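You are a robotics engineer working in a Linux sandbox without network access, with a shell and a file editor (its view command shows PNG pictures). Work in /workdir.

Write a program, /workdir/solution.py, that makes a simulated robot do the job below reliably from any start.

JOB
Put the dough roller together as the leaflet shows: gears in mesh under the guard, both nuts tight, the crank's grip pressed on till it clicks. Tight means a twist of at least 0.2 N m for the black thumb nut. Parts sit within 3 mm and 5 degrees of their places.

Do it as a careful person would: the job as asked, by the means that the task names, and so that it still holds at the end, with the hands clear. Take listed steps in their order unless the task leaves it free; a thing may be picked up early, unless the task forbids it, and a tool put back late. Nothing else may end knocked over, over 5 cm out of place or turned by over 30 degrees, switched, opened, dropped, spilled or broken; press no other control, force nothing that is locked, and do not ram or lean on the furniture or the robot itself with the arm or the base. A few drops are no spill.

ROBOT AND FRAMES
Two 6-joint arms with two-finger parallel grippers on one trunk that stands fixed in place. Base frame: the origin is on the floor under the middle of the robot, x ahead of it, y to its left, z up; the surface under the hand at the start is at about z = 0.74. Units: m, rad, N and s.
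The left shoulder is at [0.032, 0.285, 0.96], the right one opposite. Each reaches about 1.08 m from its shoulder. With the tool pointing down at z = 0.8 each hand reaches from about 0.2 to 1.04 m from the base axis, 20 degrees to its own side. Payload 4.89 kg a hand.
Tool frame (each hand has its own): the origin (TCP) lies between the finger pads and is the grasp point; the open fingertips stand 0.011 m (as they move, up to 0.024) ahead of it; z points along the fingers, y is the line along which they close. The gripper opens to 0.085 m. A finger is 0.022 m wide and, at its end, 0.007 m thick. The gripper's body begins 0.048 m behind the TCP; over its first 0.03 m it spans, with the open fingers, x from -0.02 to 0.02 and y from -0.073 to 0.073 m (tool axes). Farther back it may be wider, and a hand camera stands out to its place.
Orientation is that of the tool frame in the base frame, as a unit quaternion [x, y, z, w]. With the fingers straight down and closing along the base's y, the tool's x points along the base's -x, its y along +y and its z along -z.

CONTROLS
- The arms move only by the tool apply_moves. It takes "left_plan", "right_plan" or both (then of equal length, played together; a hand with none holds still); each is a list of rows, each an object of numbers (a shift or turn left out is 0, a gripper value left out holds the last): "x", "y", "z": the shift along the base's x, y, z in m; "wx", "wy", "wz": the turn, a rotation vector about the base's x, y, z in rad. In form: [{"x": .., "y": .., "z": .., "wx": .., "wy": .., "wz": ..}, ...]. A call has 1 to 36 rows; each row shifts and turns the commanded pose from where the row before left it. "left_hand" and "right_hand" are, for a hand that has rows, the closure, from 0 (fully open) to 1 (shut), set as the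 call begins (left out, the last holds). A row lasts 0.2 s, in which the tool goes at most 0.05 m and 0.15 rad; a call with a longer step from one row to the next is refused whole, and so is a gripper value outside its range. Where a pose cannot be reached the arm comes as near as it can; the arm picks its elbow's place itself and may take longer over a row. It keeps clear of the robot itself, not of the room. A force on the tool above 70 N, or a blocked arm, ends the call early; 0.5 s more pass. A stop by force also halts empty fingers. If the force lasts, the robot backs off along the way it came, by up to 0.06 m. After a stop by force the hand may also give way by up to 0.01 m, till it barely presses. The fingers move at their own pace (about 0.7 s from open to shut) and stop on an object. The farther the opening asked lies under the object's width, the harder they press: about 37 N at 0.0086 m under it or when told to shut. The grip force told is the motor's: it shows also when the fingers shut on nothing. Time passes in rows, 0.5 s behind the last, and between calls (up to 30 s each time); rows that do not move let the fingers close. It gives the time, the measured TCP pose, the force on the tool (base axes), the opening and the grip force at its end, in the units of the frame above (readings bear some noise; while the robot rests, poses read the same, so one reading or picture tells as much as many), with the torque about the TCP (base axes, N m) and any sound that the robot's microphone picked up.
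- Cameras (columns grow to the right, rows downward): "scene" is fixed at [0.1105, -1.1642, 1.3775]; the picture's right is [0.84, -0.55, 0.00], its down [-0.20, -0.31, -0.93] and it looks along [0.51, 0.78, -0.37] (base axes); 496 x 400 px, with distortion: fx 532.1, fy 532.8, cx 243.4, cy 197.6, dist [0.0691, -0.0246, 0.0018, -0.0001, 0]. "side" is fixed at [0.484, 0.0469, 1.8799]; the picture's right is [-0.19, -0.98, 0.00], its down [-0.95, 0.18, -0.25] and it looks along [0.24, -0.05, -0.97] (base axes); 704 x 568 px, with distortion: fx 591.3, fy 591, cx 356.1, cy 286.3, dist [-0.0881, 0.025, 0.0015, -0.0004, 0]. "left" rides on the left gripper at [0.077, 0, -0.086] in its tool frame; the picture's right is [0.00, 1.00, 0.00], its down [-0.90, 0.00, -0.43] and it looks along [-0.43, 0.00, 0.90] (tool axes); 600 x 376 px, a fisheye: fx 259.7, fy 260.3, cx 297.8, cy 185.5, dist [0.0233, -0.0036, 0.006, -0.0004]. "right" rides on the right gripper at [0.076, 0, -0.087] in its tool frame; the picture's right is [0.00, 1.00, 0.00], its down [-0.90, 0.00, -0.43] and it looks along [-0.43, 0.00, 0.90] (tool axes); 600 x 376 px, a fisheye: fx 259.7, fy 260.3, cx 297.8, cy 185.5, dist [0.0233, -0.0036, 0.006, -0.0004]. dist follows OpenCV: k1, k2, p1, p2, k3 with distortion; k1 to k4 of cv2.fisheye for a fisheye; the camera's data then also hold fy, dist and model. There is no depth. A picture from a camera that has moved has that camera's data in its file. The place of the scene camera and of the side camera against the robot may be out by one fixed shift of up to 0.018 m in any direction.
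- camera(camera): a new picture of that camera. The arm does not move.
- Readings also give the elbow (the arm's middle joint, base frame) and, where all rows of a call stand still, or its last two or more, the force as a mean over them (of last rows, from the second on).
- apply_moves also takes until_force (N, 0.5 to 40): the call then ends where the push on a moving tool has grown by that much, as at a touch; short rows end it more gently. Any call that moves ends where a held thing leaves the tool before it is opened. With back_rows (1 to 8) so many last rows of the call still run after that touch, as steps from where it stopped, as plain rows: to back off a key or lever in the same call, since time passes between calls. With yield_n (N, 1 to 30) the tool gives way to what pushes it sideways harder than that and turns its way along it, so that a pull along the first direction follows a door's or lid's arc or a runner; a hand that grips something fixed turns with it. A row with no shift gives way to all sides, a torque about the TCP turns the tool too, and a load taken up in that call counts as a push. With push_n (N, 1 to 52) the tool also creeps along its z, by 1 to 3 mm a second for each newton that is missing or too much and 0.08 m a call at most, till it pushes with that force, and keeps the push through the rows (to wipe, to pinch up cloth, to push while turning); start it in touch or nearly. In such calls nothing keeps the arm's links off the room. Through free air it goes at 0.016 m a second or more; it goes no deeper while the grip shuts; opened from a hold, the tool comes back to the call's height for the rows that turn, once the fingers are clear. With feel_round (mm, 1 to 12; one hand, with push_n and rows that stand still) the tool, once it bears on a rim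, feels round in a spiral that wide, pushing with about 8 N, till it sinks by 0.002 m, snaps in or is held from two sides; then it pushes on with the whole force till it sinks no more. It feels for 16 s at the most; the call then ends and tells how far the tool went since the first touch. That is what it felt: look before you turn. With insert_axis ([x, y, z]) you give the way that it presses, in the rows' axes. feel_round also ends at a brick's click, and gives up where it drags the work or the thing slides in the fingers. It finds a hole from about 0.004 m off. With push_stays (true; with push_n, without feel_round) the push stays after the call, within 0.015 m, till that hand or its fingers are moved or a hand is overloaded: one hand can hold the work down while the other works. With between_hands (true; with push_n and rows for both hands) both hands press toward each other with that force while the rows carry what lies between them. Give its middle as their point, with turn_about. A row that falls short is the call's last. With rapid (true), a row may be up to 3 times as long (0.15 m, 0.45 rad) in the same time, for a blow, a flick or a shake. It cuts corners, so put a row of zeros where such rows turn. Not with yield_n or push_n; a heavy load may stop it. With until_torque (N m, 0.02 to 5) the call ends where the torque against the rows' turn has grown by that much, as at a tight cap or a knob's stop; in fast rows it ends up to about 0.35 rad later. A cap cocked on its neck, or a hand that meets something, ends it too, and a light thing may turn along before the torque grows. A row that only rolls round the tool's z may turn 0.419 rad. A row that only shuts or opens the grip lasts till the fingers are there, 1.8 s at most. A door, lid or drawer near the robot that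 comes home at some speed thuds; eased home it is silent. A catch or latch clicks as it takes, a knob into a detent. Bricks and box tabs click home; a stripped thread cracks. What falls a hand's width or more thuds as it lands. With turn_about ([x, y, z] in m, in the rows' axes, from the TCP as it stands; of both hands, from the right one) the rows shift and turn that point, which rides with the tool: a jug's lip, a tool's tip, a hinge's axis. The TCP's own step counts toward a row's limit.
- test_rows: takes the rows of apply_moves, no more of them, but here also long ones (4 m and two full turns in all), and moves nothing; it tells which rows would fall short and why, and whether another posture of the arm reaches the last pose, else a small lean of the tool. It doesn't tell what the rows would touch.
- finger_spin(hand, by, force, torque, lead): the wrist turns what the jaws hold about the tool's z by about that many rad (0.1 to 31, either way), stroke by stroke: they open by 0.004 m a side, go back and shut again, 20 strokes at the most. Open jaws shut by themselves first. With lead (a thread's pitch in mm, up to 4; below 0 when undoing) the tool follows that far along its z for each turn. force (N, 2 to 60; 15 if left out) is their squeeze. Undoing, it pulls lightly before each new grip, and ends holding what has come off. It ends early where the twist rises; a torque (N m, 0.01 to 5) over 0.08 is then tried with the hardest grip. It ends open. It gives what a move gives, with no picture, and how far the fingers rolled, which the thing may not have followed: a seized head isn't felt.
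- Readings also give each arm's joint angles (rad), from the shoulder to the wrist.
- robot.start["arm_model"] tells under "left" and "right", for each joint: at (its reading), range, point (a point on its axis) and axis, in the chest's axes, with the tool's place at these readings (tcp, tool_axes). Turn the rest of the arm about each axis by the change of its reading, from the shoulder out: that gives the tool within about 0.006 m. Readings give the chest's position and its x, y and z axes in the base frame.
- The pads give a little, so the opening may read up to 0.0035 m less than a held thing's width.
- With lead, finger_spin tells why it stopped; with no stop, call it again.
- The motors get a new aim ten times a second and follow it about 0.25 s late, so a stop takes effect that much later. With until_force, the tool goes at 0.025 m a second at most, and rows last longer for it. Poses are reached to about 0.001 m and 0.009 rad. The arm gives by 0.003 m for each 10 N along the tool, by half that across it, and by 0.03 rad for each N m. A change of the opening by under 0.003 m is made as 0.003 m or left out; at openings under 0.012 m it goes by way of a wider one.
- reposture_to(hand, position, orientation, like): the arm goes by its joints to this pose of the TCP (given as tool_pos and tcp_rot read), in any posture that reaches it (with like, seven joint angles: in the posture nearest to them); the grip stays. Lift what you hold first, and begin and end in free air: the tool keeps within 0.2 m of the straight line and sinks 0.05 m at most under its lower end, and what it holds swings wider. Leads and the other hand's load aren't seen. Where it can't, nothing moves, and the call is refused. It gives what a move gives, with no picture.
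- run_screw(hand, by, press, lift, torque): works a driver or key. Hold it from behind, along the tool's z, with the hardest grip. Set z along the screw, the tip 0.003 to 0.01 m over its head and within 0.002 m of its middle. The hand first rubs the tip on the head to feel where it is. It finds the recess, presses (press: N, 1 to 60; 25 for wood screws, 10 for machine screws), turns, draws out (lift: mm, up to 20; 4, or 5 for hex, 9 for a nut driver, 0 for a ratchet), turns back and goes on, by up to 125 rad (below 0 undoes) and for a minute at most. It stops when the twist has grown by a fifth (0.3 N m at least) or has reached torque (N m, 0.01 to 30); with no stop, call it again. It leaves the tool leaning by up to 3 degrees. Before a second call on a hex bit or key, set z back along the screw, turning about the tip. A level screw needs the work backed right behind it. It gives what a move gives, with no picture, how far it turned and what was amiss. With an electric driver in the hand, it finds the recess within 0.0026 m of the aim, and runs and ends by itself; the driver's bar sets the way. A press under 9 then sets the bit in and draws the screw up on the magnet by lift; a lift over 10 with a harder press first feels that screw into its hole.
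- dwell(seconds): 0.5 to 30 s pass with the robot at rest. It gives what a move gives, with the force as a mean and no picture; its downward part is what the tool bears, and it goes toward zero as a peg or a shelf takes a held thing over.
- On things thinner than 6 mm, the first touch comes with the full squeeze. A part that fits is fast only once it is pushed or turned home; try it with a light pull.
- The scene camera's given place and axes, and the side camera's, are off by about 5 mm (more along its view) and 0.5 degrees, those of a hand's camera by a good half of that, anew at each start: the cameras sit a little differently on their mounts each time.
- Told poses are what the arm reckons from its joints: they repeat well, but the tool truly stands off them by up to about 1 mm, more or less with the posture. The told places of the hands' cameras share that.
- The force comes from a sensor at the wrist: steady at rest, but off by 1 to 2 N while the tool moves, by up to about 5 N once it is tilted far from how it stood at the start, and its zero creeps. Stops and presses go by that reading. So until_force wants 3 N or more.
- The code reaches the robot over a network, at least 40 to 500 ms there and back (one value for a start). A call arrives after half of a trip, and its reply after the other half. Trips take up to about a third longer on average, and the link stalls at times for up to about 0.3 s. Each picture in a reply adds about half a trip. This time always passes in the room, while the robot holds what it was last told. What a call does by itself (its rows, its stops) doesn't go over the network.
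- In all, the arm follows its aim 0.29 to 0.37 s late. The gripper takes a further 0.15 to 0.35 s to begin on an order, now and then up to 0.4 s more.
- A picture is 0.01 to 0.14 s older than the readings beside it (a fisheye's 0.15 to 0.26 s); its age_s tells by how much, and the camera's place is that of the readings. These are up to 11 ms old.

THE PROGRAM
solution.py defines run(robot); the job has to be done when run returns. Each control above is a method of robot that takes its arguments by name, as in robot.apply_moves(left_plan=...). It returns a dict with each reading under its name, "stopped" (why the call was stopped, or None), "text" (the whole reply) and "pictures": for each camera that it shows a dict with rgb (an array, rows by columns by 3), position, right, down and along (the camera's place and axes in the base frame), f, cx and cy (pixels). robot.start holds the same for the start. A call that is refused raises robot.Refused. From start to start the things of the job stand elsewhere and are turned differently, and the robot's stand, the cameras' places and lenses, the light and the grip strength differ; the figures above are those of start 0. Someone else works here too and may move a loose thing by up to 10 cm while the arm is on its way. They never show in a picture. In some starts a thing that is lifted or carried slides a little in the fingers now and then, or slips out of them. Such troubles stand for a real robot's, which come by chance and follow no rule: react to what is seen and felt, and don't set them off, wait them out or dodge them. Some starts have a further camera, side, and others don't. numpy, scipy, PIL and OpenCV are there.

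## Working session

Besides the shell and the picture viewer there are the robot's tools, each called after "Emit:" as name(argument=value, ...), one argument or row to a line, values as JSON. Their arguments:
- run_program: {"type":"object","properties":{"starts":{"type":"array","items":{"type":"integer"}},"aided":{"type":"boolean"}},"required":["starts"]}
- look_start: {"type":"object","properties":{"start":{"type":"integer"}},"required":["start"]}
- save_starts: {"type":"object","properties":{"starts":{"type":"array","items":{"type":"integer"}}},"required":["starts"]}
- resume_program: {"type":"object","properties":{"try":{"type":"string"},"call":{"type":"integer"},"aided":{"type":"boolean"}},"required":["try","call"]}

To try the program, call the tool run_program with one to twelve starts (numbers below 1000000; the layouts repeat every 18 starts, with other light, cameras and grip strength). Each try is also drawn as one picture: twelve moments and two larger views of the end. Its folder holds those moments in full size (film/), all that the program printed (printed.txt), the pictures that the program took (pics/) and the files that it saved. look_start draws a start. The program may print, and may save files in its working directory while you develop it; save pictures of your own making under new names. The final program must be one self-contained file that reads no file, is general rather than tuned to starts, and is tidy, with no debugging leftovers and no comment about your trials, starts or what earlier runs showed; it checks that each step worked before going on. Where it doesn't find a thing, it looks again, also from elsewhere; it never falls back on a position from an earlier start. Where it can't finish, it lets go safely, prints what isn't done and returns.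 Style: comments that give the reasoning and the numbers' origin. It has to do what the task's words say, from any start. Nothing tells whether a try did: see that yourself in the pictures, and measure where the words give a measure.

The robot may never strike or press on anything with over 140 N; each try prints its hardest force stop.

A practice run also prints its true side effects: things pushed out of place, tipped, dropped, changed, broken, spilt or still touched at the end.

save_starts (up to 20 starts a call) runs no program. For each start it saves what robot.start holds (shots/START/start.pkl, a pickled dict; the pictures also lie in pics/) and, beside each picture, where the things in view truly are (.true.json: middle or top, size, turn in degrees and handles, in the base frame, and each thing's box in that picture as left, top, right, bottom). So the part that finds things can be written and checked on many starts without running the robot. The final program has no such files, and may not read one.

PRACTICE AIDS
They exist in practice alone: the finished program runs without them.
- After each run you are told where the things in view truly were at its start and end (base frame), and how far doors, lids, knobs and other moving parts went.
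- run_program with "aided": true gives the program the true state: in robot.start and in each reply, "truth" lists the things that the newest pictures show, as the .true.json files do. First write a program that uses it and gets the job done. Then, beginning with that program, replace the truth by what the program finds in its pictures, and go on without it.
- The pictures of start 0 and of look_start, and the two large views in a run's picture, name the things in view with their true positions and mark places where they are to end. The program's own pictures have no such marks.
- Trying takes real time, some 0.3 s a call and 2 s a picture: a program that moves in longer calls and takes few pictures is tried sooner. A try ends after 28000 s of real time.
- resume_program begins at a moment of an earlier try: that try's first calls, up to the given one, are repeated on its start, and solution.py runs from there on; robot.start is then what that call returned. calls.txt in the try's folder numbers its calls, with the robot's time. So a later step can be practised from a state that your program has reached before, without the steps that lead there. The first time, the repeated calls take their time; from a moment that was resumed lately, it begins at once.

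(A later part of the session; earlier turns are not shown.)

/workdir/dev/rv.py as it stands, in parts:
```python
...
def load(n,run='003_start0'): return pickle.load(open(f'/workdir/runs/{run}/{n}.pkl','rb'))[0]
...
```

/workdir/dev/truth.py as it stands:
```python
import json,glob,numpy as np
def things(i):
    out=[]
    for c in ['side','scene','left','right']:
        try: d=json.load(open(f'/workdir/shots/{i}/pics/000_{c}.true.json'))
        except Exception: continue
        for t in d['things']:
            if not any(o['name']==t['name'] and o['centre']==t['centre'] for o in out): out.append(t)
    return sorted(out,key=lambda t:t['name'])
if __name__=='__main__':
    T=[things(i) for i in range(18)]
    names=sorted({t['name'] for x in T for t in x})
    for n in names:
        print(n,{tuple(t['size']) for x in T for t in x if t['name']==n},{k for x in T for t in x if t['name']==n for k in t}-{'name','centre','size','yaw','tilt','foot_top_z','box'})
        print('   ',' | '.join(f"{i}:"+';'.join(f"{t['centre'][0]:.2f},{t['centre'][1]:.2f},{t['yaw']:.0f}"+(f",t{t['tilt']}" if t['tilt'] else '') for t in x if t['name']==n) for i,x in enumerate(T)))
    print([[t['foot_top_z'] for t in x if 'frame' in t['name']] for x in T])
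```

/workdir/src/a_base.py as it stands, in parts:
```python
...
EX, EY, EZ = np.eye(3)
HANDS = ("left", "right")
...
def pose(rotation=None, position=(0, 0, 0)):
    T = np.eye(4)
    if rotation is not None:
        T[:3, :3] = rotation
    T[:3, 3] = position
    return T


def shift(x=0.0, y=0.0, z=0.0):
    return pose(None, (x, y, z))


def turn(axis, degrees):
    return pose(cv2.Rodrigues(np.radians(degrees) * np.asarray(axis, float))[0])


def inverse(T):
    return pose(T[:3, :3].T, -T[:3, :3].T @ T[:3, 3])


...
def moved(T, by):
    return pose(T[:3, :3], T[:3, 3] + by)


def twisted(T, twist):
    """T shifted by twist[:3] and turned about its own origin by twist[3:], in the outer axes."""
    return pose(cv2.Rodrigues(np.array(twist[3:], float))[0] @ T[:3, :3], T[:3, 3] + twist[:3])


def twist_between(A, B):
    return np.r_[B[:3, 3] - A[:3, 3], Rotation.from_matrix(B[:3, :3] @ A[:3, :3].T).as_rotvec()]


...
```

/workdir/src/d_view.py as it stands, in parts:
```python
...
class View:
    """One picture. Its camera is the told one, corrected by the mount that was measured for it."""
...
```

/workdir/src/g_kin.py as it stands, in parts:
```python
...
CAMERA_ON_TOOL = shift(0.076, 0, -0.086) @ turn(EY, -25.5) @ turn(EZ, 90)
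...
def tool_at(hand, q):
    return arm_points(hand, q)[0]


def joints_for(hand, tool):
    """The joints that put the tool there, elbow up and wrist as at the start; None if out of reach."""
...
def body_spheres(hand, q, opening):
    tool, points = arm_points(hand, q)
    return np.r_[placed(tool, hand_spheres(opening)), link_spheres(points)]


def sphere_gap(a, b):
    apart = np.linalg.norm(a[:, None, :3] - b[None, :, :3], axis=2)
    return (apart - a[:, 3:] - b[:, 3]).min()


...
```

```bash
cd /workdir && cat src/g_kin.py dev/core.py dev/survey_run.py; python3 dev/truth.py | head -80
```

```text
# ---------------------------------------------------------------------------------------------
# The arms' geometry, and what they would hit
# ---------------------------------------------------------------------------------------------

# Link lengths and the right arm's base as robot.start["arm_model"] gives them. The left arm is
# the right one's mirror image. Joints are counted without the dummy third reading.
UPPER_ARM, FOREARM, WRIST_SIDE, WRIST_DROP, HAND_LENGTH = 0.425, 0.392, 0.134, 0.100, 0.242
ARM_BASE = np.array([0.06, -0.42, 0.96])
MIRROR = {"left": np.diag([1.0, -1, 1, 1]), "right": np.eye(4)}
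# Inside the true ranges by a margin, and clear of the straight elbow and the straight wrist,
# where small tool moves take large joint moves.
JOINT_LOW = np.array([-1.6, -1.2, 0.22, -1.05, 0.3, -2.98])
JOINT_HIGH = np.array([1.9, 1.8, 2.75, 4.6, np.pi - 0.3, 2.98])
# The hand camera's nominal place: 76 mm to the side, 86 mm back, pitched by 25.5 degrees.
CAMERA_ON_TOOL = shift(0.076, 0, -0.086) @ turn(EY, -25.5) @ turn(EZ, 90)
FULL_OPENING = 0.085


def arm_points(hand, q):
    """The tool's pose, and the shoulder, elbow and wrist points of the links' centre lines."""
    out, side = np.array([np.cos(q[0]), np.sin(q[0]), 0]), np.array([-np.sin(q[0]), np.cos(q[0]), 0])
    pitch = q[1] + q[2] - q[3]
    elbow = ARM_BASE + UPPER_ARM * (np.sin(q[1]) * out + np.cos(q[1]) * EZ)
    wrist = elbow + FOREARM * (np.sin(q[1] + q[2]) * out + np.cos(q[1] + q[2]) * EZ)
    drop, below = np.cos(pitch) * out - np.sin(pitch) * EZ, -np.sin(pitch) * out - np.cos(pitch) * EZ
    centre = wrist + WRIST_SIDE * side + WRIST_DROP * drop
    z = np.cos(q[4]) * side + np.sin(q[4]) * below
    y0 = np.sin(q[4]) * side - np.cos(q[4]) * below
    x, y = -np.cos(q[5]) * drop + np.sin(q[5]) * y0, np.sin(q[5]) * drop + np.cos(q[5]) * y0
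    points = np.array([ARM_BASE + 0.138 * side, elbow + 0.138 * side, elbow, wrist, wrist - 0.02 * side,
                       wrist + WRIST_SIDE * side - 0.02 * drop, centre])
    mirror = MIRROR[hand]
    return mirror @ pose(np.stack([x, y, z], 1), centre + HAND_LENGTH * z) @ mirror, apply(mirror, points)


def tool_at(hand, q):
    return arm_points(hand, q)[0]


def joints_for(hand, tool):
    """The joints that put the tool there, elbow up and wrist as at the start; None if out of reach."""
    T = MIRROR[hand] @ tool @ MIRROR[hand]
    z = T[:3, 2]
    centre = T[:3, 3] - HAND_LENGTH * z - ARM_BASE
    span = np.hypot(centre[0], centre[1])
    if span < 2 * WRIST_SIDE:
        return None
    heading = np.arctan2(centre[1], centre[0]) - np.arcsin(WRIST_SIDE / span)
    out, side = np.array([np.cos(heading), np.sin(heading), 0]), np.array([-np.sin(heading), np.cos(heading), 0])
    pitch = np.arctan2(-z @ out, -z[2])
    drop, below = np.cos(pitch) * out - np.sin(pitch) * EZ, -np.sin(pitch) * out - np.cos(pitch) * EZ
    wrist = centre - WRIST_DROP * drop
    r, h = wrist @ out, wrist[2]
    cosine = (r * r + h * h - UPPER_ARM ** 2 - FOREARM ** 2) / (2 * UPPER_ARM * FOREARM)
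    if abs(cosine) > 1:
        return None
    elbow = np.arccos(cosine)
    shoulder = np.arctan2(r, h) - np.arctan2(FOREARM * np.sin(elbow), UPPER_ARM + FOREARM * cosine)
    bend = np.arccos(np.clip(z @ side, -1, 1))
    roll = np.arctan2(T[:3, 0] @ (np.sin(bend) * side - np.cos(bend) * below), -T[:3, 0] @ drop)
    q = np.array([heading, shoulder, elbow, shoulder + elbow - pitch, bend, roll])
    return q if (q > JOINT_LOW).all() and (q < JOINT_HIGH).all() else None


_HAND_SPHERES = {}


def hand_spheres(opening):
    """Gripper, camera and last wrist link as spheres (x, y, z, radius) in the tool frame."""
    key = int(round(opening / MM))
    if key not in _HAND_SPHERES:
        inner, tip = key / 2, finger_lead(key * MM) / MM
        rows = [(0, 0, z, 42) for z in range(-115, -280, -30)]
        rows += [(82, 0, -98, 26), (58, 0, -118, 15), (0, 0, -80, 20)]
        for s in (1, -1):
            rows += [(x, s * (inner + 3.7), z, 3.7) for x in (-7.3, 0, 7.3)
                     for z in np.linspace(tip - 33.8, tip - 3.7, 6)]
            rows += [(x, s * (inner + y), tip - 0.5, 0.5) for x in (-10.5, 10.5) for y in (0.5, 6.5)]
            rows += [(x, s * (inner + 9), tip - back, 5) for x in (-3, 3) for back in (24, 31, 38)]
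            rows += [(x, s * (inner + y), tip - back, 7.5) for x in (-6.5, 6.5) for y, back in ((16, 46), (25.5, 51))]
            rows += [(x, s * (13 + t * (inner - 5.5)), -77.5 + t * (tip + 33), 6.5)
                     for x in (-13, 0, 13) for t in np.linspace(0, 1, 6)]
            rows += [(0, s * (55 + inner / 6), -64 - inner * 0.56, 14), (0, s * 35, -85, 20),
                     (0, s * (40 + inner * 0.6), -55 - inner * 0.2, 13)]
        _HAND_SPHERES[key] = np.array(rows, float) * MM
    return _HAND_SPHERES[key]


def placed(T, spheres):
    return np.c_[apply(T, spheres[:, :3]), spheres[:, 3]]


def link_spheres(points):
    """The arm's links as spheres, a few mm stouter than they look in the pictures."""
    links = [(0, 1, 0.065, 7), (2, 3, 0.05, 9), (4, 5, 0.046, 4), (5, 6, 0.046, 4)]
    return np.concatenate([np.c_[np.linspace(points[a], points[b], count), np.full(count, radius)]
                           for a, b, radius, count in links])


def body_spheres(hand, q, opening):
    tool, points = arm_points(hand, q)
    return np.r_[placed(tool, hand_spheres(opening)), link_spheres(points)]


def sphere_gap(a, b):
    apart = np.linalg.norm(a[:, None, :3] - b[None, :, :3], axis=2)
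    return (apart - a[:, 3:] - b[:, 3]).min()


class Obstacles:
    """The table's plane, boxes (pose, half sizes) and the spheres of the other arm."""

    # The robot's description allows no contact with itself; this much is kept between the arms.
    ARM_GAP = 0.025

    def __init__(self, floor, boxes, other_arm=None):
        self.floor = floor
        self.other_arm = None if other_arm is None else other_arm[other_arm[:, 3] > 0.007]
        self.axes = np.concatenate([T[:3, :3] for T, _ in boxes], 1).astype(np.float32)
        self.centres = np.concatenate([T[:3, 3] @ T[:3, :3] for T, _ in boxes]).astype(np.float32)
        self.halves = np.concatenate([half for _, half in boxes]).astype(np.float32)

    def clearance(self, spheres, with_floor=True):
        outside = np.abs(spheres[:, :3].astype(np.float32) @ self.axes - self.centres) - self.halves
        squares = np.maximum(outside, 0) ** 2
        nearest = np.sqrt((squares[:, 0::3] + squares[:, 1::3] + squares[:, 2::3]).min(1))
        if with_floor:
            nearest = np.minimum(nearest, spheres[:, 2] - self.floor)
        gap = (nearest - spheres[:, 3]).min()
        large = spheres[spheres[:, 3] > 0.007]
        if self.other_arm is not None and len(large):
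            gap = min(gap, sphere_gap(large, self.other_arm) - self.ARM_GAP)
        return gap


def shape_boxes(shape, T, grow=0.0):
    return [(T @ shift(*(s.corners.min(0) + s.corners.max(0)) / 2), np.ptp(s.corners, axis=0) / 2 + grow)
            for s in shape.solids]
import glob,pickle,json
for _f in ['a_base','b_shape','c_grip','d_view','e_parts','g_kin']: exec(compile(open(f'/workdir/src/{_f}.py').read(),_f,'exec'))
def tool_of(r,h): return pose(Rotation.from_quat(r[h+'_tcp_rot']).as_matrix(),r[h+'_tool_pos'])
S0=pickle.load(open('/workdir/shots/0/start.pkl','rb'))
NOM={h:inverse(tool_of(S0,h))@View(h,S0['pictures'][h],{}).told for h in HANDS}
def loadv(fn,mounts):
    p,r=pickle.load(open(fn,'rb')); tag=fn.split('/')[-1][:-4]
    h='right' if tag[:2] in('gd','bd') or tag in('t_top','t_c','pl_top') else 'left'
    v=View(h,p,mounts,None,.085); v.tool=v.told@inverse(NOM[h]); v.tag=tag; return v
def overlay(v,items,target=None,span=None,N=600,others=(),gamma=.75,up=None):
    eye=v.camera[:3,3]
    if target is None: target=apply(items[0][1],items[0][0].middle)
    if span is None: span=items[0][0].radius*2.3
    d=unit(target-eye)
    if up is None: up=EZ if d[2]>-.95 else EX
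    r=unit(np.cross(d,up)); dn=np.cross(d,r); g=(np.arange(N)-N/2+.5)*span/N
    uv=v.project(target+g[None,:,None]*r+g[:,None,None]*dn).astype(np.float32)
    im=cv2.remap(v.rgb,uv[...,0],uv[...,1],cv2.INTER_CUBIC); im=np.ascontiguousarray((255*(im/255.)**gamma).astype(np.uint8)[...,::-1])
    for k,(sh,T) in enumerate(items):
        P,_=v.visible_edges(sh,T,[o for o in list(items)+list(others) if o[1] is not T]); Y=apply(T,P)-eye
        s=np.linalg.norm(target-eye)/np.maximum(Y@d,1e-3); q=np.c_[(Y@r)*s,(Y@dn)*s]*N/span+N/2-.5
        for x in q[(np.abs(q)<2*N).all(1)]: cv2.circle(im,tuple(int(a) for a in x*16),17,[(0,255,0),(255,0,255),(0,0,255),(255,255,0)][k%4],-1,cv2.LINE_AA,4)
    cv2.putText(im,getattr(v,'tag',''),(5,18),0,.6,(0,255,255),2); return im
def sheet(ims,cols,fn='m.png'):
    ims=list(ims)
    while len(ims)%cols: ims.append(np.zeros_like(ims[0]))
    cv2.imwrite('/workdir/dev/'+fn,np.vstack([np.hstack(ims[i:i+cols]) for i in range(0,len(ims),cols)]))
import pickle,time
def run(robot):
    t0=time.time();last=[robot.start];log=[]
    def tool(h): r=last[0];return pose(Rotation.from_quat(r[h+'_tcp_rot']).as_matrix(),r[h+'_tool_pos'])
    def Q(h): return np.delete(np.array(last[0][h+'_joint angles']),2)
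    def jm(h,q1):
        q0=Q(h);n=1
        while 1:
            P=[tool_at(h,q0+(q1-q0)*k/n) for k in range(n+1)];st=[twist_between(a,b) for a,b in zip(P,P[1:])]
            if all(np.linalg.norm(s[:3])<.048 and np.linalg.norm(s[3:])<.145 for s in st):break
            n+=1
        rows=[dict(zip(['x','y','z','wx','wy','wz'],map(float,s))) for s in st]+[{'x':0.}]*2
        while rows: last[0]=robot.apply_moves(**{h+'_plan':rows[:36]});rows=rows[36:]
        if last[0]['stopped']:print(last[0]['stopped'])
    def shot(h,tag):
        p=robot.camera(camera=h)['pictures'][h];log.append((h,tag,p,tool(h),last[0][h+'_grip_width']))
    DOWN=turn(EY,180)
    def at(h,x,y,z,tilt=0): return joints_for(h,shift(x,y*(1 if h=='left' else -1),z)@turn(EY,-tilt)@DOWN)
    for h in HANDS:
        T=tool(h);jm(h,joints_for(h,moved(T,(0,0,1.13-T[2,3]))));jm(h,at(h,.3,.62,1.2))
    f=[t for t in robot.start['truth'] if 'frame' in t['name']][0];c=np.array(f['centre']);c[2]=.80
    for h in HANDS:
        for x,y,tilt in[(.38,.46,0),(.62,.46,0),(.86,.46,15),(.86,.14,15),(.62,.14,0),(.38,.14,0)]:
            jm(h,at(h,x,y,1.13,tilt));shot(h,'survey')
        base=apply(MIRROR[h],ARM_BASE);az0=np.degrees(np.arctan2(*(base-c)[1::-1]))
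        for daz,el,roll in[(0,80,0),(0,75,100),(0,75,-100),(45,50,0),(-45,50,0),(0,50,150)]:
            for more in(0,.04,.08):
                d=-(turn(EZ,az0+daz)@turn(EY,-el))[:3,0];up=(turn(EZ,az0+daz)@turn(EY,-el))[:3,2]
                T=pose(axes_from(d,np.cross(d,up)),c-d*(.33+more))@turn(EZ,roll+180*(el>60))@turn(EY,8)@shift(-.076,0,.086)
                q=joints_for(h,T)
                if q is not None and body_spheres(h,q,.085)[:,2].min()>.96 and (T[0,3]>.62 or c[0]<.8):break
            else: print('no view',h,daz,el,roll);continue
            up_=q.copy();up_[[1,3]]-=.15;jm(h,up_);jm(h,q);shot(h,'cal');jm(h,up_)
        jm(h,at(h,.3,.62,1.2))
    pickle.dump((log,robot.start['truth']),open('log.pkl','wb'))
    for k in range(12):
        last[0]=robot.apply_moves(left_plan=[{'x':.0002*(1 if k<6 else -1),'wx':.001},{'x':0.}]);print(last[0]['left_tool_pos'],last[0]['left_tcp_rot'])
    print('real',time.time()-t0)
beech parts board {(0.3, 0.066, 0.028), (0.15, 0.13, 0.017)} set()
    0:0.71,-0.40,-95 | 1:0.65,-0.36,-89 | 2:0.71,-0.34,-88 | 3: | 4:0.77,-0.09,-90 | 5:0.46,-0.23,-86 | 6:0.66,-0.26,-100 | 7:0.52,-0.23,-94 | 8: | 9:0.69,-0.28,-94 | 10:0.67,-0.21,-99 | 11:0.76,-0.31,-90 | 12:0.82,-0.22,-86 | 13:0.72,-0.34,-79 | 14:0.85,0.21,-87 | 15:0.76,-0.37,-92 | 16:0.65,-0.40,-91 | 17:0.54,0.35,-74
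black keeper block {(0.021, 0.035, 0.026)} set()
    0:0.60,-0.22,166;0.88,-0.39,-50 | 1:0.45,-0.12,26;0.44,-0.22,39 | 2:0.60,-0.45,-86;0.95,-0.25,159 | 3:0.88,0.56,1;0.63,0.30,142 | 4:0.57,-0.12,-114;0.74,-0.27,-99 | 5:0.37,-0.27,178;0.33,-0.14,19 | 6:0.57,-0.29,161;0.53,-0.21,-36 | 7:0.64,-0.15,171;0.41,0.06,-132 | 8:0.75,-0.17,-98;0.47,-0.41,74 | 9:0.91,-0.44,-59;0.71,-0.49,-144 | 10:0.56,-0.12,-35;0.49,-0.28,-106 | 11:0.65,-0.19,178;0.69,-0.48,169 | 12:0.73,-0.16,63;0.64,-0.26,-80 | 13:1.02,-0.26,-175;0.57,-0.28,-146 | 14:0.62,-0.20,156;0.56,-0.28,-119 | 15:0.61,-0.46,-59;0.69,-0.45,164 | 16:0.51,-0.30,2;0.46,-0.19,-159 | 17:0.26,-0.21,-165;0.35,-0.28,122
black thumb nut {(0.026, 0.026, 0.015)} set()
    0:0.92,0.30,-135;0.66,0.21,-103 | 1:0.51,0.29,2;0.59,0.31,175 | 2:0.59,0.13,-31;0.63,0.38,173 | 3:0.79,-0.39,79;0.98,-0.12,103 | 4:0.65,0.26,51;0.63,0.41,86 | 5:0.65,0.18,95;0.61,0.26,163 | 6:0.54,0.22,-62;0.57,0.39,-81 | 7:0.37,0.22,170;0.42,0.27,66 | 8:0.33,0.52,64;0.27,0.35,152 | 9:0.54,0.21,-163;0.61,0.05,-166 | 10:0.64,0.28,130;0.62,0.35,-126 | 11:0.82,0.17,22;0.57,0.04,171 | 12:0.74,0.32,-110;0.58,0.44,-66 | 13:0.59,0.25,137;0.74,-0.10,85 | 14:0.69,0.35,-6;0.83,0.40,64 | 15:0.71,0.34,137;0.58,0.11,151 | 16:0.56,0.29,59;0.74,0.14,-178 | 17:0.33,0.47,33;0.28,0.13,74
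blue roller frame {(0.228, 0.19, 0.187)} set()
    0:0.80,0.03,-1 | 1:0.67,0.03,2 | 2:0.76,0.04,94 | 3:0.82,0.04,16 | 4:0.84,0.22,102 | 5:0.55,0.04,-1 | 6:0.73,0.11,-177 | 7:0.61,0.13,26 | 8:0.42,0.08,180 | 9:0.77,0.03,83 | 10:0.72,0.10,-163 | 11:0.79,-0.01,-94 | 12:0.75,0.10,163 | 13:0.78,0.06,-178 | 14:0.76,-0.06,-85 | 15:0.78,-0.06,-89 | 16:0.68,-0.07,-93 | 17:0.52,0.07,-173
bronze bearing block {(0.021, 0.035, 0.036)} set()
    0:0.59,-0.31,-124;0.68,-0.11,-99 | 1:0.78,-0.17,173;0.54,-0.18,126 | 2:0.62,-0.20,-82;0.91,-0.07,129 | 3:0.56,0.32,137;0.89,0.49,-15 | 4:0.58,-0.01,148;0.69,0.11,30 | 5:0.34,-0.22,-167;0.64,-0.13,-8 | 6:0.75,-0.37,5;0.86,-0.05,-96 | 7:0.39,-0.21,-89;0.39,0.12,-12 | 8:0.28,-0.10,97;0.66,-0.36,78 | 9:0.59,-0.01,109;0.95,-0.15,89 | 10:0.57,-0.19,19;0.52,0.01,159 | 11:0.60,-0.04,7;0.59,-0.35,-121 | 12:0.55,0.17,82;0.62,-0.39,91 | 13:0.62,-0.08,-38;0.60,-0.18,65 | 14:1.01,-0.18,-64;0.58,-0.10,173 | 15:0.63,-0.09,-158;0.64,0.02,37 | 16:0.92,-0.23,-51;0.91,-0.48,-113 | 17:0.36,-0.04,161;0.35,-0.15,96
leaflet {(0.42, 0.193, 0.265)} set()
    0: | 1: | 2: | 3:0.47,-0.24,87 | 4: | 5: | 6: | 7: | 8:0.79,0.45,-93 | 9: | 10: | 11: | 12: | 13: | 14: | 15: | 16: | 17:
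long drive roller {(0.041, 0.041, 0.224)} set()
    0:0.77,0.28,64,t90 | 1:0.67,0.28,57,t90 | 2:0.80,0.35,77,t90 | 3:0.83,-0.22,-105,t90 | 4:0.73,0.49,87,t90 | 5:0.54,0.40,72,t90 | 6:0.74,0.37,53,t90 | 7:0.61,0.44,63,t90 | 8:0.52,0.39,45,t90 | 9:0.79,0.36,52,t90 | 10:0.75,0.42,62,t90 | 11:0.84,0.33,51,t90 | 12:0.85,0.41,56,t90 | 13:0.79,0.31,66,t90 | 14:0.82,0.22,68,t90 | 15:0.84,0.23,54,t90 | 16:0.66,0.30,75,t90 | 17:0.50,0.35,82,t90
red gear guard {(0.022, 0.055, 0.147)} set()
    0:0.91,-0.51,-80 | 1:0.45,-0.42,-140 | 2:0.83,-0.28,73 | 3:0.86,0.27,163 | 4:0.66,-0.00,174 | 5:0.33,-0.36,177,t90 | 6:0.93,-0.07,-151 | 7:0.38,-0.10,165 | 8:0.71,-0.10,124 | 9:0.57,-0.14,-65 | 10:0.76,-0.14,179 | 11:0.73,-0.54,91 | 12:0.72,-0.34,60,t90 | 13:0.82,-0.10,-17 | 14:0.65,-0.45,-155 | 15:0.61,-0.39,-103 | 16:0.77,-0.43,-81 | 17:0.33,-0.39,106
roller crank {(0.089, 0.024, 0.04)} set()
    0:0.58,0.24,114 | 1:0.57,0.40,-79 | 2:0.58,0.05,82 | 3:0.64,-0.09,-87 | 4:0.72,0.69,47 | 5:0.45,0.49,-76 | 6:0.55,-0.06,-28 | 7:0.52,0.34,-170 | 8:0.40,0.27,95 | 9:0.61,0.24,-91 | 10:0.53,0.44,153 | 11:0.73,0.20,-113 | 12:0.69,0.41,177 | 13:0.65,0.34,-38 | 14:0.72,0.13,-178 | 15:0.74,0.19,-64 | 16:0.66,0.13,-15 | 17:0.32,0.35,-111
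short top roller {(0.04, 0.04, 0.201)} set()
    0:0.84,0.27,67,t90 | 1:0.73,0.26,60,t90 | 2:0.88,0.35,79,t90 | 3:0.76,-0.22,-102,t90 | 4:0.80,0.51,90,t90 | 5:0.61,0.40,75,t90 | 6:0.81,0.34,56,t90 | 7:0.69,0.42,65,t90 | 8:0.58,0.35,48,t90 | 9:0.86,0.33,54,t90 | 10:0.82,0.41,65,t90 | 11:0.91,0.30,53,t90 | 12:0.92,0.39,59,t90 | 13:0.87,0.30,68,t90 | 14:0.89,0.21,71,t90 | 15:0.91,0.21,57,t90 | 16:0.73,0.30,78,t90 | 17:0.57,0.35,84,t90
top plate {(0.184, 0.056, 0.008)} set()
    0:0.71,-0.35,-95 | 1:0.65,-0.32,-89 | 2:0.71,-0.29,-88 | 3:0.80,0.32,90 | 4:0.77,-0.05,-90 | 5:0.46,-0.18,-86 | 6:0.67,-0.21,-100 | 7:0.53,-0.18,-94 | 8:0.42,-0.14,-90 | 9:0.69,-0.23,-94 | 10:0.67,-0.17,-99 | 11:0.76,-0.27,-90 | 12:0.82,-0.17,-86 | 13:0.71,-0.30,-79 | 14:0.77,-0.34,-87 | 15:0.76,-0.32,-92 | 16:0.65,-0.35,-91 | 17:0.46,-0.27,-90
walnut crank grip {(0.023, 0.023, 0.056)} set()
    0:0.62,0.11,172,t86 | 1:0.52,0.22,108,t86 | 2:0.56,0.22,-9,t86 | 3:0.94,-0.41,149,t86 | 4:0.56,0.16,167,t86 | 5:0.69,0.32,-139,t86 | 6:0.51,0.07,50,t86 | 7:0.39,0.36,-50,t86 | 8:0.43,0.40,77,t86 | 9:0.56,0.42,-93,t86 | 10:0.52,0.23,-108,t86 | 11:0.66,0.17,-82,t86 | 12:0.75,0.50,-108,t86 | 13:0.94,0.34,3,t86 | 14:0.61,0.09,17,t86 | 15:0.65,0.09,-78,t86 | 16:0.52,-0.16,-124,t86 | 17:0.38,0.33,75,t86
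white dough table {(0.138, 0.052, 0.117)} set()
    0:0.86,-0.22,-93;1.01,-0.31,37 | 1:0.88,-0.17,38;0.90,-0.45,-95 | 2:0.98,0.03,-2;0.96,-0.43,175 | 3:0.57,0.09,-123;0.63,0.50,-154 | 4:0.95,-0.22,103;0.59,-0.29,102 | 5:0.73,-0.29,169;0.67,-0.44,-40 | 6:0.79,-0.22,98;1.00,-0.23,-85 | 7:0.81,-0.18,-82;0.70,-0.37,24 | 8:0.69,0.09,-117;0.55,-0.21,-102 | 9:0.79,-0.20,-90;0.85,-0.36,3 | 10:0.87,-0.09,8;0.80,-0.33,-83 | 11:1.00,-0.20,166;0.94,-0.36,-24 | 12:0.96,-0.04,105;0.96,-0.26,-73 | 13:0.95,-0.05,83;0.93,-0.47,3 | 14:0.95,-0.28,-64;0.99,-0.44,-24 | 15:0.99,-0.25,171;0.91,-0.44,-23 | 16:0.73,-0.31,-96;0.53,-0.45,131 | 17:0.64,-0.10,162;0.60,-0.35,-80
[[[0.74, 0.927]], [[0.74, 0.927]], [[0.74, 0.927]], [[0.74, 0.927]], [[0.74, 0.927]], [[0.74, 0.927]], [[0.74, 0.927]], [[0.74, 0.927]], [[0.74, 0.927]], [[0.74, 0.927]], [[0.74, 0.927]], [[0.74, 0.927]], [[0.74, 0.927]], [[0.74, 0.927]], [[0.74, 0.927]], [[0.74, 0.927]], [[0.74, 0.927]], [[0.74, 0.927]]]
```

View /workdir/start0/pics/000_side.png

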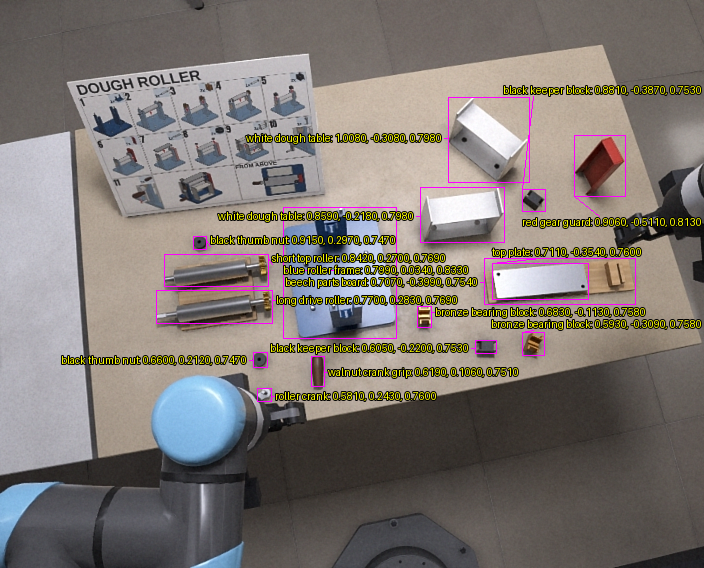

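View /workdir/start0/pics/000_scene.png

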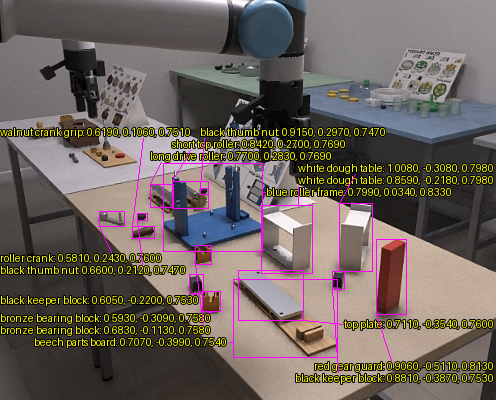

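```bash
cd /workdir && ls runs/005_start0 runs/005_start0/pics | head -40; cat shots/0/pics/*side*.true.json | head -c 5000; ls shots/0 shots/0/pics
```

```text
runs/005_start0:
calls.txt
film
film.png
log.pkl
pics
printed.txt
solution.py

runs/005_start0/pics:
000_left.json
000_left.png
000_right.json
000_right.png
000_scene.json
000_scene.png
000_side.json
000_side.png
008_left.json
008_left.png
011_left.json
011_left.png
013_left.json
013_left.png
016_left.json
016_left.png
018_left.json
018_left.png
021_left.json
021_left.png
025_right.json
025_right.png
027_right.json
027_right.png
030_right.json
030_right.png
032_right.json
032_right.png
035_right.json
035_right.png
{"time_s": 0.0, "things": [{"name": "blue roller frame", "centre": [0.799, 0.034, 0.833], "size": [0.228, 0.19, 0.187], "yaw": -1.0, "tilt": 0, "foot_top_z": [0.74, 0.927], "box": [283, 207, 396, 338]}, {"name": "long drive roller", "centre": [0.77, 0.283, 0.769], "size": [0.041, 0.041, 0.224], "yaw": 64.0, "tilt": 90, "foot_top_z": [0.749, 0.79], "box": [156, 290, 272, 323]}, {"name": "short top roller", "centre": [0.842, 0.27, 0.769], "size": [0.04, 0.04, 0.201], "yaw": 67.0, "tilt": 90, "foot_top_z": [0.749, 0.789], "box": [164, 254, 268, 286]}, {"name": "top plate", "centre": [0.711, -0.354, 0.76], "size": [0.184, 0.056, 0.008], "yaw": -95.0, "tilt": 0, "foot_top_z": [0.756, 0.764], "box": [492, 263, 588, 299]}, {"name": "red gear guard", "centre": [0.906, -0.511, 0.813], "size": [0.022, 0.055, 0.147], "yaw": -80.0, "tilt": 0, "foot_top_z": [0.74, 0.887], "box": [574, 135, 625, 196]}, {"name": "bronze bearing block", "centre": [0.593, -0.309, 0.758], "size": [0.021, 0.035, 0.036], "yaw": -124.0, "tilt": 0, "foot_top_z": [0.74, 0.776], "box": [522, 332, 544, 355]}, {"name": "black keeper block", "centre":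 [0.605, -0.22, 0.753], "size": [0.021, 0.035, 0.026], "yaw": 166.0, "tilt": 0, "foot_top_z": [0.74, 0.765], "box": [475, 340, 496, 353]}, {"name": "white dough table", "centre": [0.859, -0.218, 0.798], "size": [0.138, 0.052, 0.117], "yaw": -93.0, "tilt": 0, "foot_top_z": [0.74, 0.857], "box": [420, 187, 504, 242]}, {"name": "bronze bearing block", "centre": [0.683, -0.113, 0.758], "size": [0.021, 0.035, 0.036], "yaw": -99.0, "tilt": 0, "foot_top_z": [0.74, 0.776], "box": [417, 306, 431, 327]}, {"name": "black keeper block", "centre": [0.881, -0.387, 0.753], "size": [0.021, 0.035, 0.026], "yaw": -50.0, "tilt": 0, "foot_top_z": [0.74, 0.765], "box": [522, 189, 545, 211]}, {"name": "white dough table", "centre": [1.008, -0.308, 0.798], "size": [0.138, 0.052, 0.117], "yaw": 37.0, "tilt": 0, "foot_top_z": [0.74, 0.857], "box": [448, 97, 529, 182]}, {"name": "roller crank", "centre": [0.581, 0.243, 0.76], "size": [0.089, 0.024, 0.04], "yaw": 114.0, "tilt": 0, "foot_top_z": [0.74, 0.78], "box": [257, 388, 271, 401]}, {"name": "black thumb nut", "centre": [0.915, 0.297, 0.747], "size": [0.026, 0.026, 0.015], "yaw": -135.0, "tilt": 0, "foot_top_z": [0.74, 0.755], "box": [193, 236, 206, 249]}, {"name": "black thumb nut", "centre": [0.66, 0.212, 0.747], "size": [0.026, 0.026, 0.015], "yaw": -103.0, "tilt": 0, "foot_top_z": [0.74, 0.755], "box": [253, 352, 267, 367]}, {"name": "walnut crank grip", "centre": [0.619, 0.106, 0.751], "size": [0.023, 0.023, 0.056], "yaw": 172.0, "tilt": 86, "foot_top_z": [0.738, 0.765], "box": [311, 356, 324, 386]}, {"name": "beech parts board", "centre": [0.707, -0.399, 0.754], "size": [0.3, 0.066, 0.028], "yaw": -95.0, "tilt": 0, "foot_top_z": [0.74, 0.768], "box": [484, 258, 635, 304]}]}shots/0:
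pics
start.pkl

shots/0/pics:
000_left.json
000_left.png
000_left.true.json
000_right.json
000_right.png
000_right.true.json
000_scene.json
000_scene.png
000_scene.true.json
000_side.json
000_side.png
000_side.true.json
```

```bash
cd /workdir && for s in 0 3 5; do tail -14 runs/005_start$s/printed.txt; done; tail -5 runs/005_start0/calls.txt | cut -c1-300; python3 - <<'E'
exec(open('/workdir/dev/core.py').read())
np.set_printoptions(precision=2,suppress=True,linewidth=150)
for s in (0,3):
    log,tr=pickle.load(open(f'runs/005_start{s}/log.pkl','rb'))
    for h,tag,p,T,o in log:
        v=View(h,p,{});print(h,twist_between(CAMERA_ON_TOOL,inverse(T)@v.told)*1e3,T[:3,3]*1e3, p['age_s'])
print(p.keys(),p['position'],p['right'])
E
```

```text
no view right 0 50 150
[0.3003, 0.6195, 1.2011] [-0.003, 1.0, 0.0, 0.0]
[0.3003, 0.6195, 1.2012] [-0.003, 1.0, 0.0, 0.0]
[0.3003, 0.6195, 1.2011] [-0.003, 1.0, 0.0, 0.0]
[0.3008, 0.6206, 1.2012] [-0.003, 1.0, 0.0, 0.0]
[0.3018, 0.6199, 1.2013] [-0.003, 1.0, 0.0, 0.0]
[0.3017, 0.6199, 1.2012] [-0.003, 1.0, 0.0, 0.0]
[0.3017, 0.6199, 1.2012] [-0.003, 1.0, 0.0, 0.0]
[0.3017, 0.6199, 1.2012] [-0.003, 1.0, 0.0, 0.0]
[0.3006, 0.6207, 1.2013] [-0.003, 1.0, 0.0, 0.0]
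[0.3006, 0.6207, 1.2013] [-0.003, 1.0, 0.0, 0.0]
[0.3003, 0.6197, 1.2013] [-0.003, 1.0, 0.004, 0.003]
[0.3003, 0.6198, 1.2013] [-0.003, 1.0, 0.004, 0.003]
real 51.23126578330994
no view right 0 50 150
[0.3, 0.62, 1.2007] [0.003, 1.0, 0.0, -0.002]
[0.3, 0.62, 1.2007] [0.003, 1.0, 0.0, -0.002]
[0.3009, 0.6205, 1.2008] [0.003, 1.0, 0.0, -0.002]
[0.3009, 0.6205, 1.2008] [0.003, 1.0, 0.0, -0.002]
[0.3009, 0.6205, 1.2008] [0.003, 1.0, 0.0, -0.002]
[0.3008, 0.6205, 1.2008] [0.003, 1.0, 0.002, 0.003]
[0.3008, 0.6205, 1.2008] [0.003, 1.0, 0.002, 0.003]
[0.3009, 0.6203, 1.2008] [0.003, 1.0, 0.006, 0.001]
[0.3009, 0.6204, 1.2008] [0.003, 1.0, 0.006, 0.001]
[0.3009, 0.6204, 1.2008] [0.003, 1.0, 0.006, 0.001]
[0.2997, 0.6197, 1.2007] [0.003, 1.0, 0.006, 0.001]
[0.2998, 0.6198, 1.2007] [0.003, 1.0, 0.006, 0.001]
real 49.30405521392822
no view right 0 50 150
[0.2995, 0.6194, 1.1995] [-0.002, 1.0, -0.001, -0.003]
[0.3006, 0.6197, 1.1996] [-0.002, 1.0, -0.001, -0.003]
[0.3005, 0.6197, 1.1996] [-0.002, 1.0, 0.0, -0.003]
[0.3005, 0.6197, 1.1996] [-0.002, 1.0, 0.0, -0.003]
[0.3006, 0.6196, 1.1996] [-0.002, 1.0, 0.003, -0.003]
[0.3006, 0.6196, 1.1996] [-0.002, 1.0, 0.003, -0.003]
[0.3006, 0.6196, 1.1996] [-0.002, 1.0, 0.003, -0.003]
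[0.3006, 0.6196, 1.1996] [-0.002, 1.0, 0.003, -0.003]
[0.3006, 0.6196, 1.1996] [-0.002, 1.0, 0.003, -0.003]
[0.3006, 0.6196, 1.1996] [-0.002, 1.0, 0.003, -0.003]
[0.3006, 0.6196, 1.1996] [-0.002, 1.0, 0.003, -0.003]
[0.3006, 0.6196, 1.1996] [-0.002, 1.0, 0.003, -0.003]
real 53.19830250740051
38 65.3 s apply_moves
39 66.6 s apply_moves
40 67.9 s apply_moves
41 69.2 s apply_moves
42 70.5 s apply_moves
left [ 1.5   0.    0.7  -0.97 -1.19  1.99] [ 379.8  459.8 1128.9] 0.208
left [ 1.87 -0.14  0.56 -2.1  -1.85  1.59] [ 620.2  459.5 1129.4] 0.202
left [ 1.79  0.03  0.88 -1.26 -0.45  1.74] [ 860.2  460.7 1130.8] 0.23
left [ 1.87 -0.15  0.76 -1.67 -0.31  2.17] [ 859.7  141.1 1129.8] 0.214
left [ 1.7  -0.27  0.7  -0.49 -0.34  0.93] [ 620.7  140.8 1130.3] 0.209
left [ 1.5  -0.07  0.8  -0.2  -0.12  0.83] [ 379.4  139.5 1129.5] 0.203
right [ 1.   -1.05 -0.2  -1.42  0.56  0.3 ] [ 379.2 -460.2 1129.1] 0.217
right [ 1.37 -0.55 -0.15 -1.53 -1.35  0.33] [ 620.3 -459.8 1130.1] 0.245
right [ 1.53 -0.68 -0.5  -0.45 -0.12  2.21] [ 860.7 -460.1 1130.3] 0.229
right [ 1.29 -0.85 -0.34 -2.06 -1.23  1.31] [ 859.6 -139.4 1129. ] 0.223
right [ 0.7  -0.99  0.   -1.18 -0.34  2.  ] [ 620.2 -139.9 1130.2] 0.217
right [ 1.12 -0.79 -0.16 -0.06 -0.22  0.8 ] [ 380.  -140.3 1130.1] 0.235
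left [ 0.4   0.2  -0.1  -1.54 -0.39 -0.41] [ 379.4  460.4 1130.4] 0.196
left [ 0.1   0.4   0.   -1.75 -0.65 -0.36] [ 620.6  459.4 1130.3] 0.195
left [ 0.26  0.12  0.34 -1.37  1.15 -0.34] [ 859.6  459.8 1129.8] 0.188
left [ 0.4   0.1  -0.09 -2.14 -0.45  1.27] [ 860.5  140.8 1128.6] 0.194
left [ 0.16  0.06 -0.01 -3.5   0.79 -0.08] [ 620.1  140.2 1131.2] 0.196
left [ 0.14  0.08  0.2  -1.6  -1.21 -0.03] [ 380.   139.6 1129.8] 0.192
right [-0.27  0.3  -0.15 -2.17  0.23  0.09] [ 379.7 -459.2 1130. ] 0.181
right [-0.77  0.2   0.05 -2.57  0.45  0.43] [ 620.5 -459.7 1129.1] 0.2
right [-0.28  0.35  0.16 -1.64 -0.94  2.02] [ 860.2 -459.9 1129.6] 0.205
right [-0.13  0.15  0.14 -3.18 -0.22  0.79] [ 859.6 -140.4 1130. ] 0.178
right [-0.7   0.54 -0.2  -0.67  0.35  1.1 ] [ 619.7 -139.1 1130.1] 0.193
right [-0.77  0.5  -0.35 -1.24  0.36  0.4 ] [ 380.7 -141.2 1129.2] 0.182
dict_keys(['position', 'right', 'down', 'along', 'f', 'cx', 'cy', 'fy', 'dist', 'model', 'age_s', 'rgb']) [ 0.31 -0.14  1.22] [-0.  1.  0.]
```

```bash
cd /workdir && grep -n -i -E "stop|short|heard|left the tool" runs/004_start0/printed.txt | cut -c1-420 | head -20; cat dev/t.py | head -60
```

```text
10:stopped stopped in row 5 (left hand): the force on the tool passed its limit at 70 N (the readings are from after the stop); the commanded pose is now the measured one
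19:stopped stopped in row 5 (right hand): the held thing left the tool; the commanded pose is now the measured one
20:bronze lifted [0.6829, -0.1133, 0.9828] F [0.0, -0.1, -0.1] M [0.01, 0.0, 0.0] w 0.0 30.3 stopped in row 5 (right hand): the held thing left the tool; the commanded pose is now the measured one ['heard']
64:stops so far: 1, the hardest at 70 N
65:dict_keys(['stopped', 'text', 'clock', 'left_tool_pos', 'left_tcp_rot', 'left_wrist_force', 'left_moment', 'left_grip_width', 'left_finger_force', 'left_joint angles', 'left_elbow', 'right_tool_pos', 'right_tcp_rot', 'right_wrist_force', 'right_moment', 'right_grip_width', 'right_finger_force', 'right_joint angles', 'right_elbow', "left joints allow a turn about the tool's z of", 'chest position', 'chest axes', 's
import numpy as np, cv2, pickle, time
from scipy.spatial.transform import Rotation as Rot

def unit(v):
    v=np.asarray(v,float); return v/np.linalg.norm(v)
def rz(a): return Rot.from_rotvec([0,0,a]).as_matrix()
DOWN=np.diag([-1.,1.,-1.])
CAMP=np.array([0.077,0,-0.086]); CAMR=np.array([[0,1,0],[-.902,0,-.431],[-.431,0,.902]]).T
def look_pose(campos,target,up=(0,0,1)):
    al=unit(np.array(target)-campos); r=unit(np.cross(al,up)); d=np.cross(al,r)
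    C=np.stack([r,d,al],1); R=Rot.from_matrix(C@CAMR.T).as_matrix()
    return np.array(campos)-R@CAMP,R
class Bot:
    def __init__(s,robot):
        s.r=robot; s.last=robot.start
        s.cmd={h:s.pose(h) for h in('left','right')}
        s.n=0
    def pose(s,h): return np.array(s.last[h+'_tool_pos']),Rot.from_quat(s.last[h+'_tcp_rot']).as_matrix()
    def go(s,h,p=None,R=None,step=0.045,turn=0.14,grip=None,extra=0,**kw):
        p0,R0=s.cmd[h]; p=p0 if p is None else np.array(p,float); R=R0 if R is None else R
        w=Rot.from_matrix(R@R0.T).as_rotvec(); d=p-p0
        n=max(1,int(np.ceil(max(np.linalg.norm(d)/step,np.linalg.norm(w)/turn))))
        rows=[dict(zip(['x','y','z','wx','wy','wz'],map(float,np.r_[d,w]/n))) for _ in range(n)]+[{'x':0.}]*extra
        while rows:
            a={h+'_plan':rows[:36]}; rows=rows[36:]
            if grip is not None:a[h+'_hand']=grip
            s.last=s.r.apply_moves(**a,**kw)
            if s.last['stopped']:
                print('stopped',s.last['stopped']); s.cmd[h]=s.pose(h); return s.last
        s.cmd[h]=(p,R); return s.last
    def shot(s,c,name):
        r=s.r.camera(camera=c); p=r['pictures'][c]
        pickle.dump((p,{k:v for k,v in r.items() if k!='pictures'}),open(name+'.pkl','wb'))
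        cv2.imwrite(name+'.png',p['rgb'][...,::-1]); return p
A2,A3,D4,D5,D6=0.425,0.392,0.134,0.100,0.242
QLO=np.array([-2.967,-1.658,0.035,-1.152,-2.967,-3.054]);QHI=np.array([2.967,1.955,2.862,4.765,2.967,3.054])
MIR=np.diag([1.,-1,1]); BASE=np.array([0.06,-0.42,0.96])
def fk(h,q):
    er=np.array([np.cos(q[0]),np.sin(q[0]),0]);et=np.array([-er[1],er[0],0]);ez=np.array([0,0,1.])
    a=q[1];b=a+q[2];t=b-q[3]
    u=np.cos(t)*er-np.sin(t)*ez; v=-np.sin(t)*er-np.cos(t)*ez
    W=BASE+A2*(np.sin(a)*er+np.cos(a)*ez)+A3*(np.sin(b)*er+np.cos(b)*ez)+D4*et+D5*u
    z=np.cos(q[4])*et+np.sin(q[4])*v; y0=np.cross(z,-u)
    x=np.cos(q[5])*-u+np.sin(q[5])*y0; R=np.stack([x,np.cross(z,x),z],1); p=W+D6*z
    return (MIR@p,MIR@R@MIR) if h=='left' else (p,R)
def ik(h,p,R):
    if h=='left':p,R=MIR@p,MIR@R@MIR
    W=p-D6*R[:,2]-BASE; d=np.hypot(W[0],W[1]); out=[]
    if d<D4+.01:return out
    q0=np.arctan2(W[1],W[0])-np.arcsin(D4/d)
    er=np.array([np.cos(q0),np.sin(q0),0]);et=np.array([-er[1],er[0],0]);z=R[:,2]
    for s in(1,-1):
        q5=s*np.arccos(np.clip(z@et,-1,1)); t=np.arctan2(-s*(z@er),-s*z[2])
        u=np.cos(t)*er-np.sin(t)*np.array([0,0,1.]); P=W-D5*u; r,zz=P@er,P[2]
        c=(r*r+zz*zz-A2*A2-A3*A3)/(2*A2*A3)
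        if abs(c)>1:continue
        q3=np.arccos(c);q1=np.arctan2(r,zz)-np.arctan2(A3*np.sin(q3),A2+A3*c)
        q4=(q1+q3-t-QLO[3])%(2*np.pi)+QLO[3]
        q6=np.arctan2(R[:,0]@np.cross(z,-u),R[:,0]@-u)
        q=np.array([q0,q1,q3,q4,q5,q6])
```

```bash
cd /workdir && cat > dev/exp1.py <<'E'
import pickle,time
def run(robot):
    last=[robot.start];log=[]
    def tool(h): r=last[0];return pose(Rotation.from_quat(r[h+'_tcp_rot']).as_matrix(),r[h+'_tool_pos'])
    aim={h:tool(h) for h in HANDS}
    def Q(h): return np.delete(np.array(last[0][h+'_joint angles']),2)
    def send(paths,rest=2,tag='',**kw):
        plans={}
        for h,P in paths.items():
            P=[aim[h]]+list(P)+[P[-1]]*rest
            plans[h+'_plan']=[dict(zip(['x','y','z','wx','wy','wz'],map(float,twist_between(a,b)))) for a,b in zip(P,P[1:])]
        n=len(list(plans.values())[0])
        for i in range(0,n,36):
            last[0]=robot.apply_moves(**{k:v[i:i+36] for k,v in plans.items()},**kw)
            if last[0]['stopped']:print(tag,last[0]['stopped']);break
        for h in paths: aim[h]=tool(h) if last[0]['stopped'] else paths[h][-1]
        log.append((tag,{h:(aim[h],tool(h),Q(h)) for h in HANDS},{k:v for k,v in last[0].items() if k!='pictures'}))
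    def jm(h,T,**kw):
        q0=Q(h);n=1;q1=joints_for(h,T)
        while 1:
            P=[aim[h]]+[tool_at(h,q0+(q1-q0)*k/n) for k in range(1,n)]+[T];st=[twist_between(a,b) for a,b in zip(P,P[1:])]
            if all(np.linalg.norm(s[:3])<.048 and np.linalg.norm(s[3:])<.145 for s in st):break
            n+=1
        send({h:P[1:]},**kw)
    def line(A,B,n): return [twisted(A,twist_between(A,B)*k/n) for k in range(1,n+1)]
    DOWN=turn(EY,180)
    for h,s in zip(HANDS,(1,-1)):
        jm(h,moved(tool(h),(0,0,1.13-tool(h)[2,3])));jm(h,shift(.4,s*.5,1.15)@DOWN)
    h='left';T0=shift(.7,.1,1.05)@DOWN;jm(h,T0)
    for k in range(25): send({h:[moved(aim[h],(.0002,0,0))]},rest=1,tag='tinyx')
    for k in range(15): send({h:[twisted(aim[h],np.array([0,0,0,.002,0,0]))]},rest=1,tag='tinyw')
    jm(h,T0)
    for k in range(6):
        send({h:[moved(T0,(0,0,.02))]},tag='up');send({h:line(aim[h],T0,2)},tag='rep')
    for k in range(5): send({h:[aim[h]]},rest=3,tag='still')
    for k in range(20): send({h:[moved(aim[h],(0,0,-.002))]},rest=1,tag='down')
    rng=np.random.default_rng(0)
    for k in range(20):
        T=moved(T0,rng.uniform(-.001,.001,3));send({h:[moved(T,(0,0,.005))]},rest=0,tag='up5');send({h:[T]},tag='hop')
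    jm(h,shift(.4,.5,1.15)@DOWN)
    f=[t for t in robot.start['truth'] if 'frame' in t['name']][0]
    F=shift(*f['centre'][:2],.74)@turn(EZ,f['yaw'])@shift(-.016)
    G={'left':shift(.082,.020,.160)@turn(EX,-20)@turn(EZ,-90)@DOWN,'right':shift(-.082,-.020,.160)@turn(EX,20)@turn(EZ,90)@DOWN}
    for h in HANDS:
        print(h,[joints_for(h,F@turn(EZ,a)@G[h]) for a in(0,45)])
        jm(h,F@G[h]@shift(0,0,-.2),**{h+'_hand':.6});jm(h,F@G[h]@shift(0,0,-.05));send({h:line(aim[h],F@G[h],5)},until_force=10)
    send({h:[aim[h]] for h in HANDS},rest=4,left_hand=1,right_hand=1,tag='shut')
    send({h:line(aim[h],moved(aim[h],(0,0,.012)),4) for h in HANDS},tag='lift')
    send({h:[moved(F@turn(EZ,a)@G[h],(-.001*a,0,.012)) for a in np.linspace(0,45,16)] for h in HANDS},tag='turn')
    send({h:line(aim[h],moved(aim[h],(0,0,-.012)),4) for h in HANDS},tag='lower')
    send({h:[aim[h]] for h in HANDS},rest=4,left_hand=.6,right_hand=.6,tag='open')
    send({h:line(aim[h],aim[h]@shift(0,0,-.1),4) for h in HANDS})
    for t,_,r in log[-6:]: print(t,[(r[h+'_wrist_force'],r[h+'_moment'],r[h+'_grip_width']) for h in HANDS],r.get('heard'))
    pickle.dump(log,open('log.pkl','wb'))
E
cat src/a_base.py src/c_grip.py src/g_kin.py dev/exp1.py > solution.py
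python3 - <<'E'
exec(open('/workdir/dev/core.py').read())
F=shift(.55,.04,.74)@shift(-.016);DOWN=turn(EY,180)
G={'left':shift(.082,.020,.160)@turn(EX,-20)@turn(EZ,-90)@DOWN,'right':shift(-.082,-.020,.160)@turn(EX,20)@turn(EZ,90)@DOWN}
for a in (0,20,45):
    q={h:joints_for(h,shift(-.001*a)@F@turn(EZ,a)@G[h]) for h in HANDS};print(q,[G[h][:3,0] for h in HANDS])
    print(sphere_gap(*[body_spheres(h,q[h],.02) for h in HANDS]))
E
```

```text
{'left': array([ 0.24514991,  0.45107732,  1.72760523,  2.26679007,  1.23259159,
       -1.31059411]), 'right': array([ 0.48359667,  0.28339649,  2.00350097,  2.45454298,  1.26316699,
       -1.06114844])} [array([-6.12323400e-17,  9.39692621e-01, -3.42020143e-01]), array([-6.12323400e-17, -9.39692621e-01, -3.42020143e-01])]
0.07320515662765058
{'left': array([ 0.23296094,  0.34414388,  1.92585316,  2.46747053,  1.28105265,
       -0.95986737]), 'right': array([ 0.42817563,  0.25975419,  1.99014116,  2.278651  ,  1.22286858,
       -1.48663268])} [array([-6.12323400e-17,  9.39692621e-01, -3.42020143e-01]), array([-6.12323400e-17, -9.39692621e-01, -3.42020143e-01])]
0.07320515662765065
{'left': array([ 0.26098145,  0.21906733,  2.13821367,  2.66249505,  1.39869574,
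       -0.49788318]), 'right': array([ 0.39360819,  0.28037168,  1.9087576 ,  2.05103424,  1.24917595,
       -1.98502154])} [array([-6.12323400e-17,  9.39692621e-01, -3.42020143e-01]), array([-6.12323400e-17, -9.39692621e-01, -3.42020143e-01])]
0.07320515662765067
```

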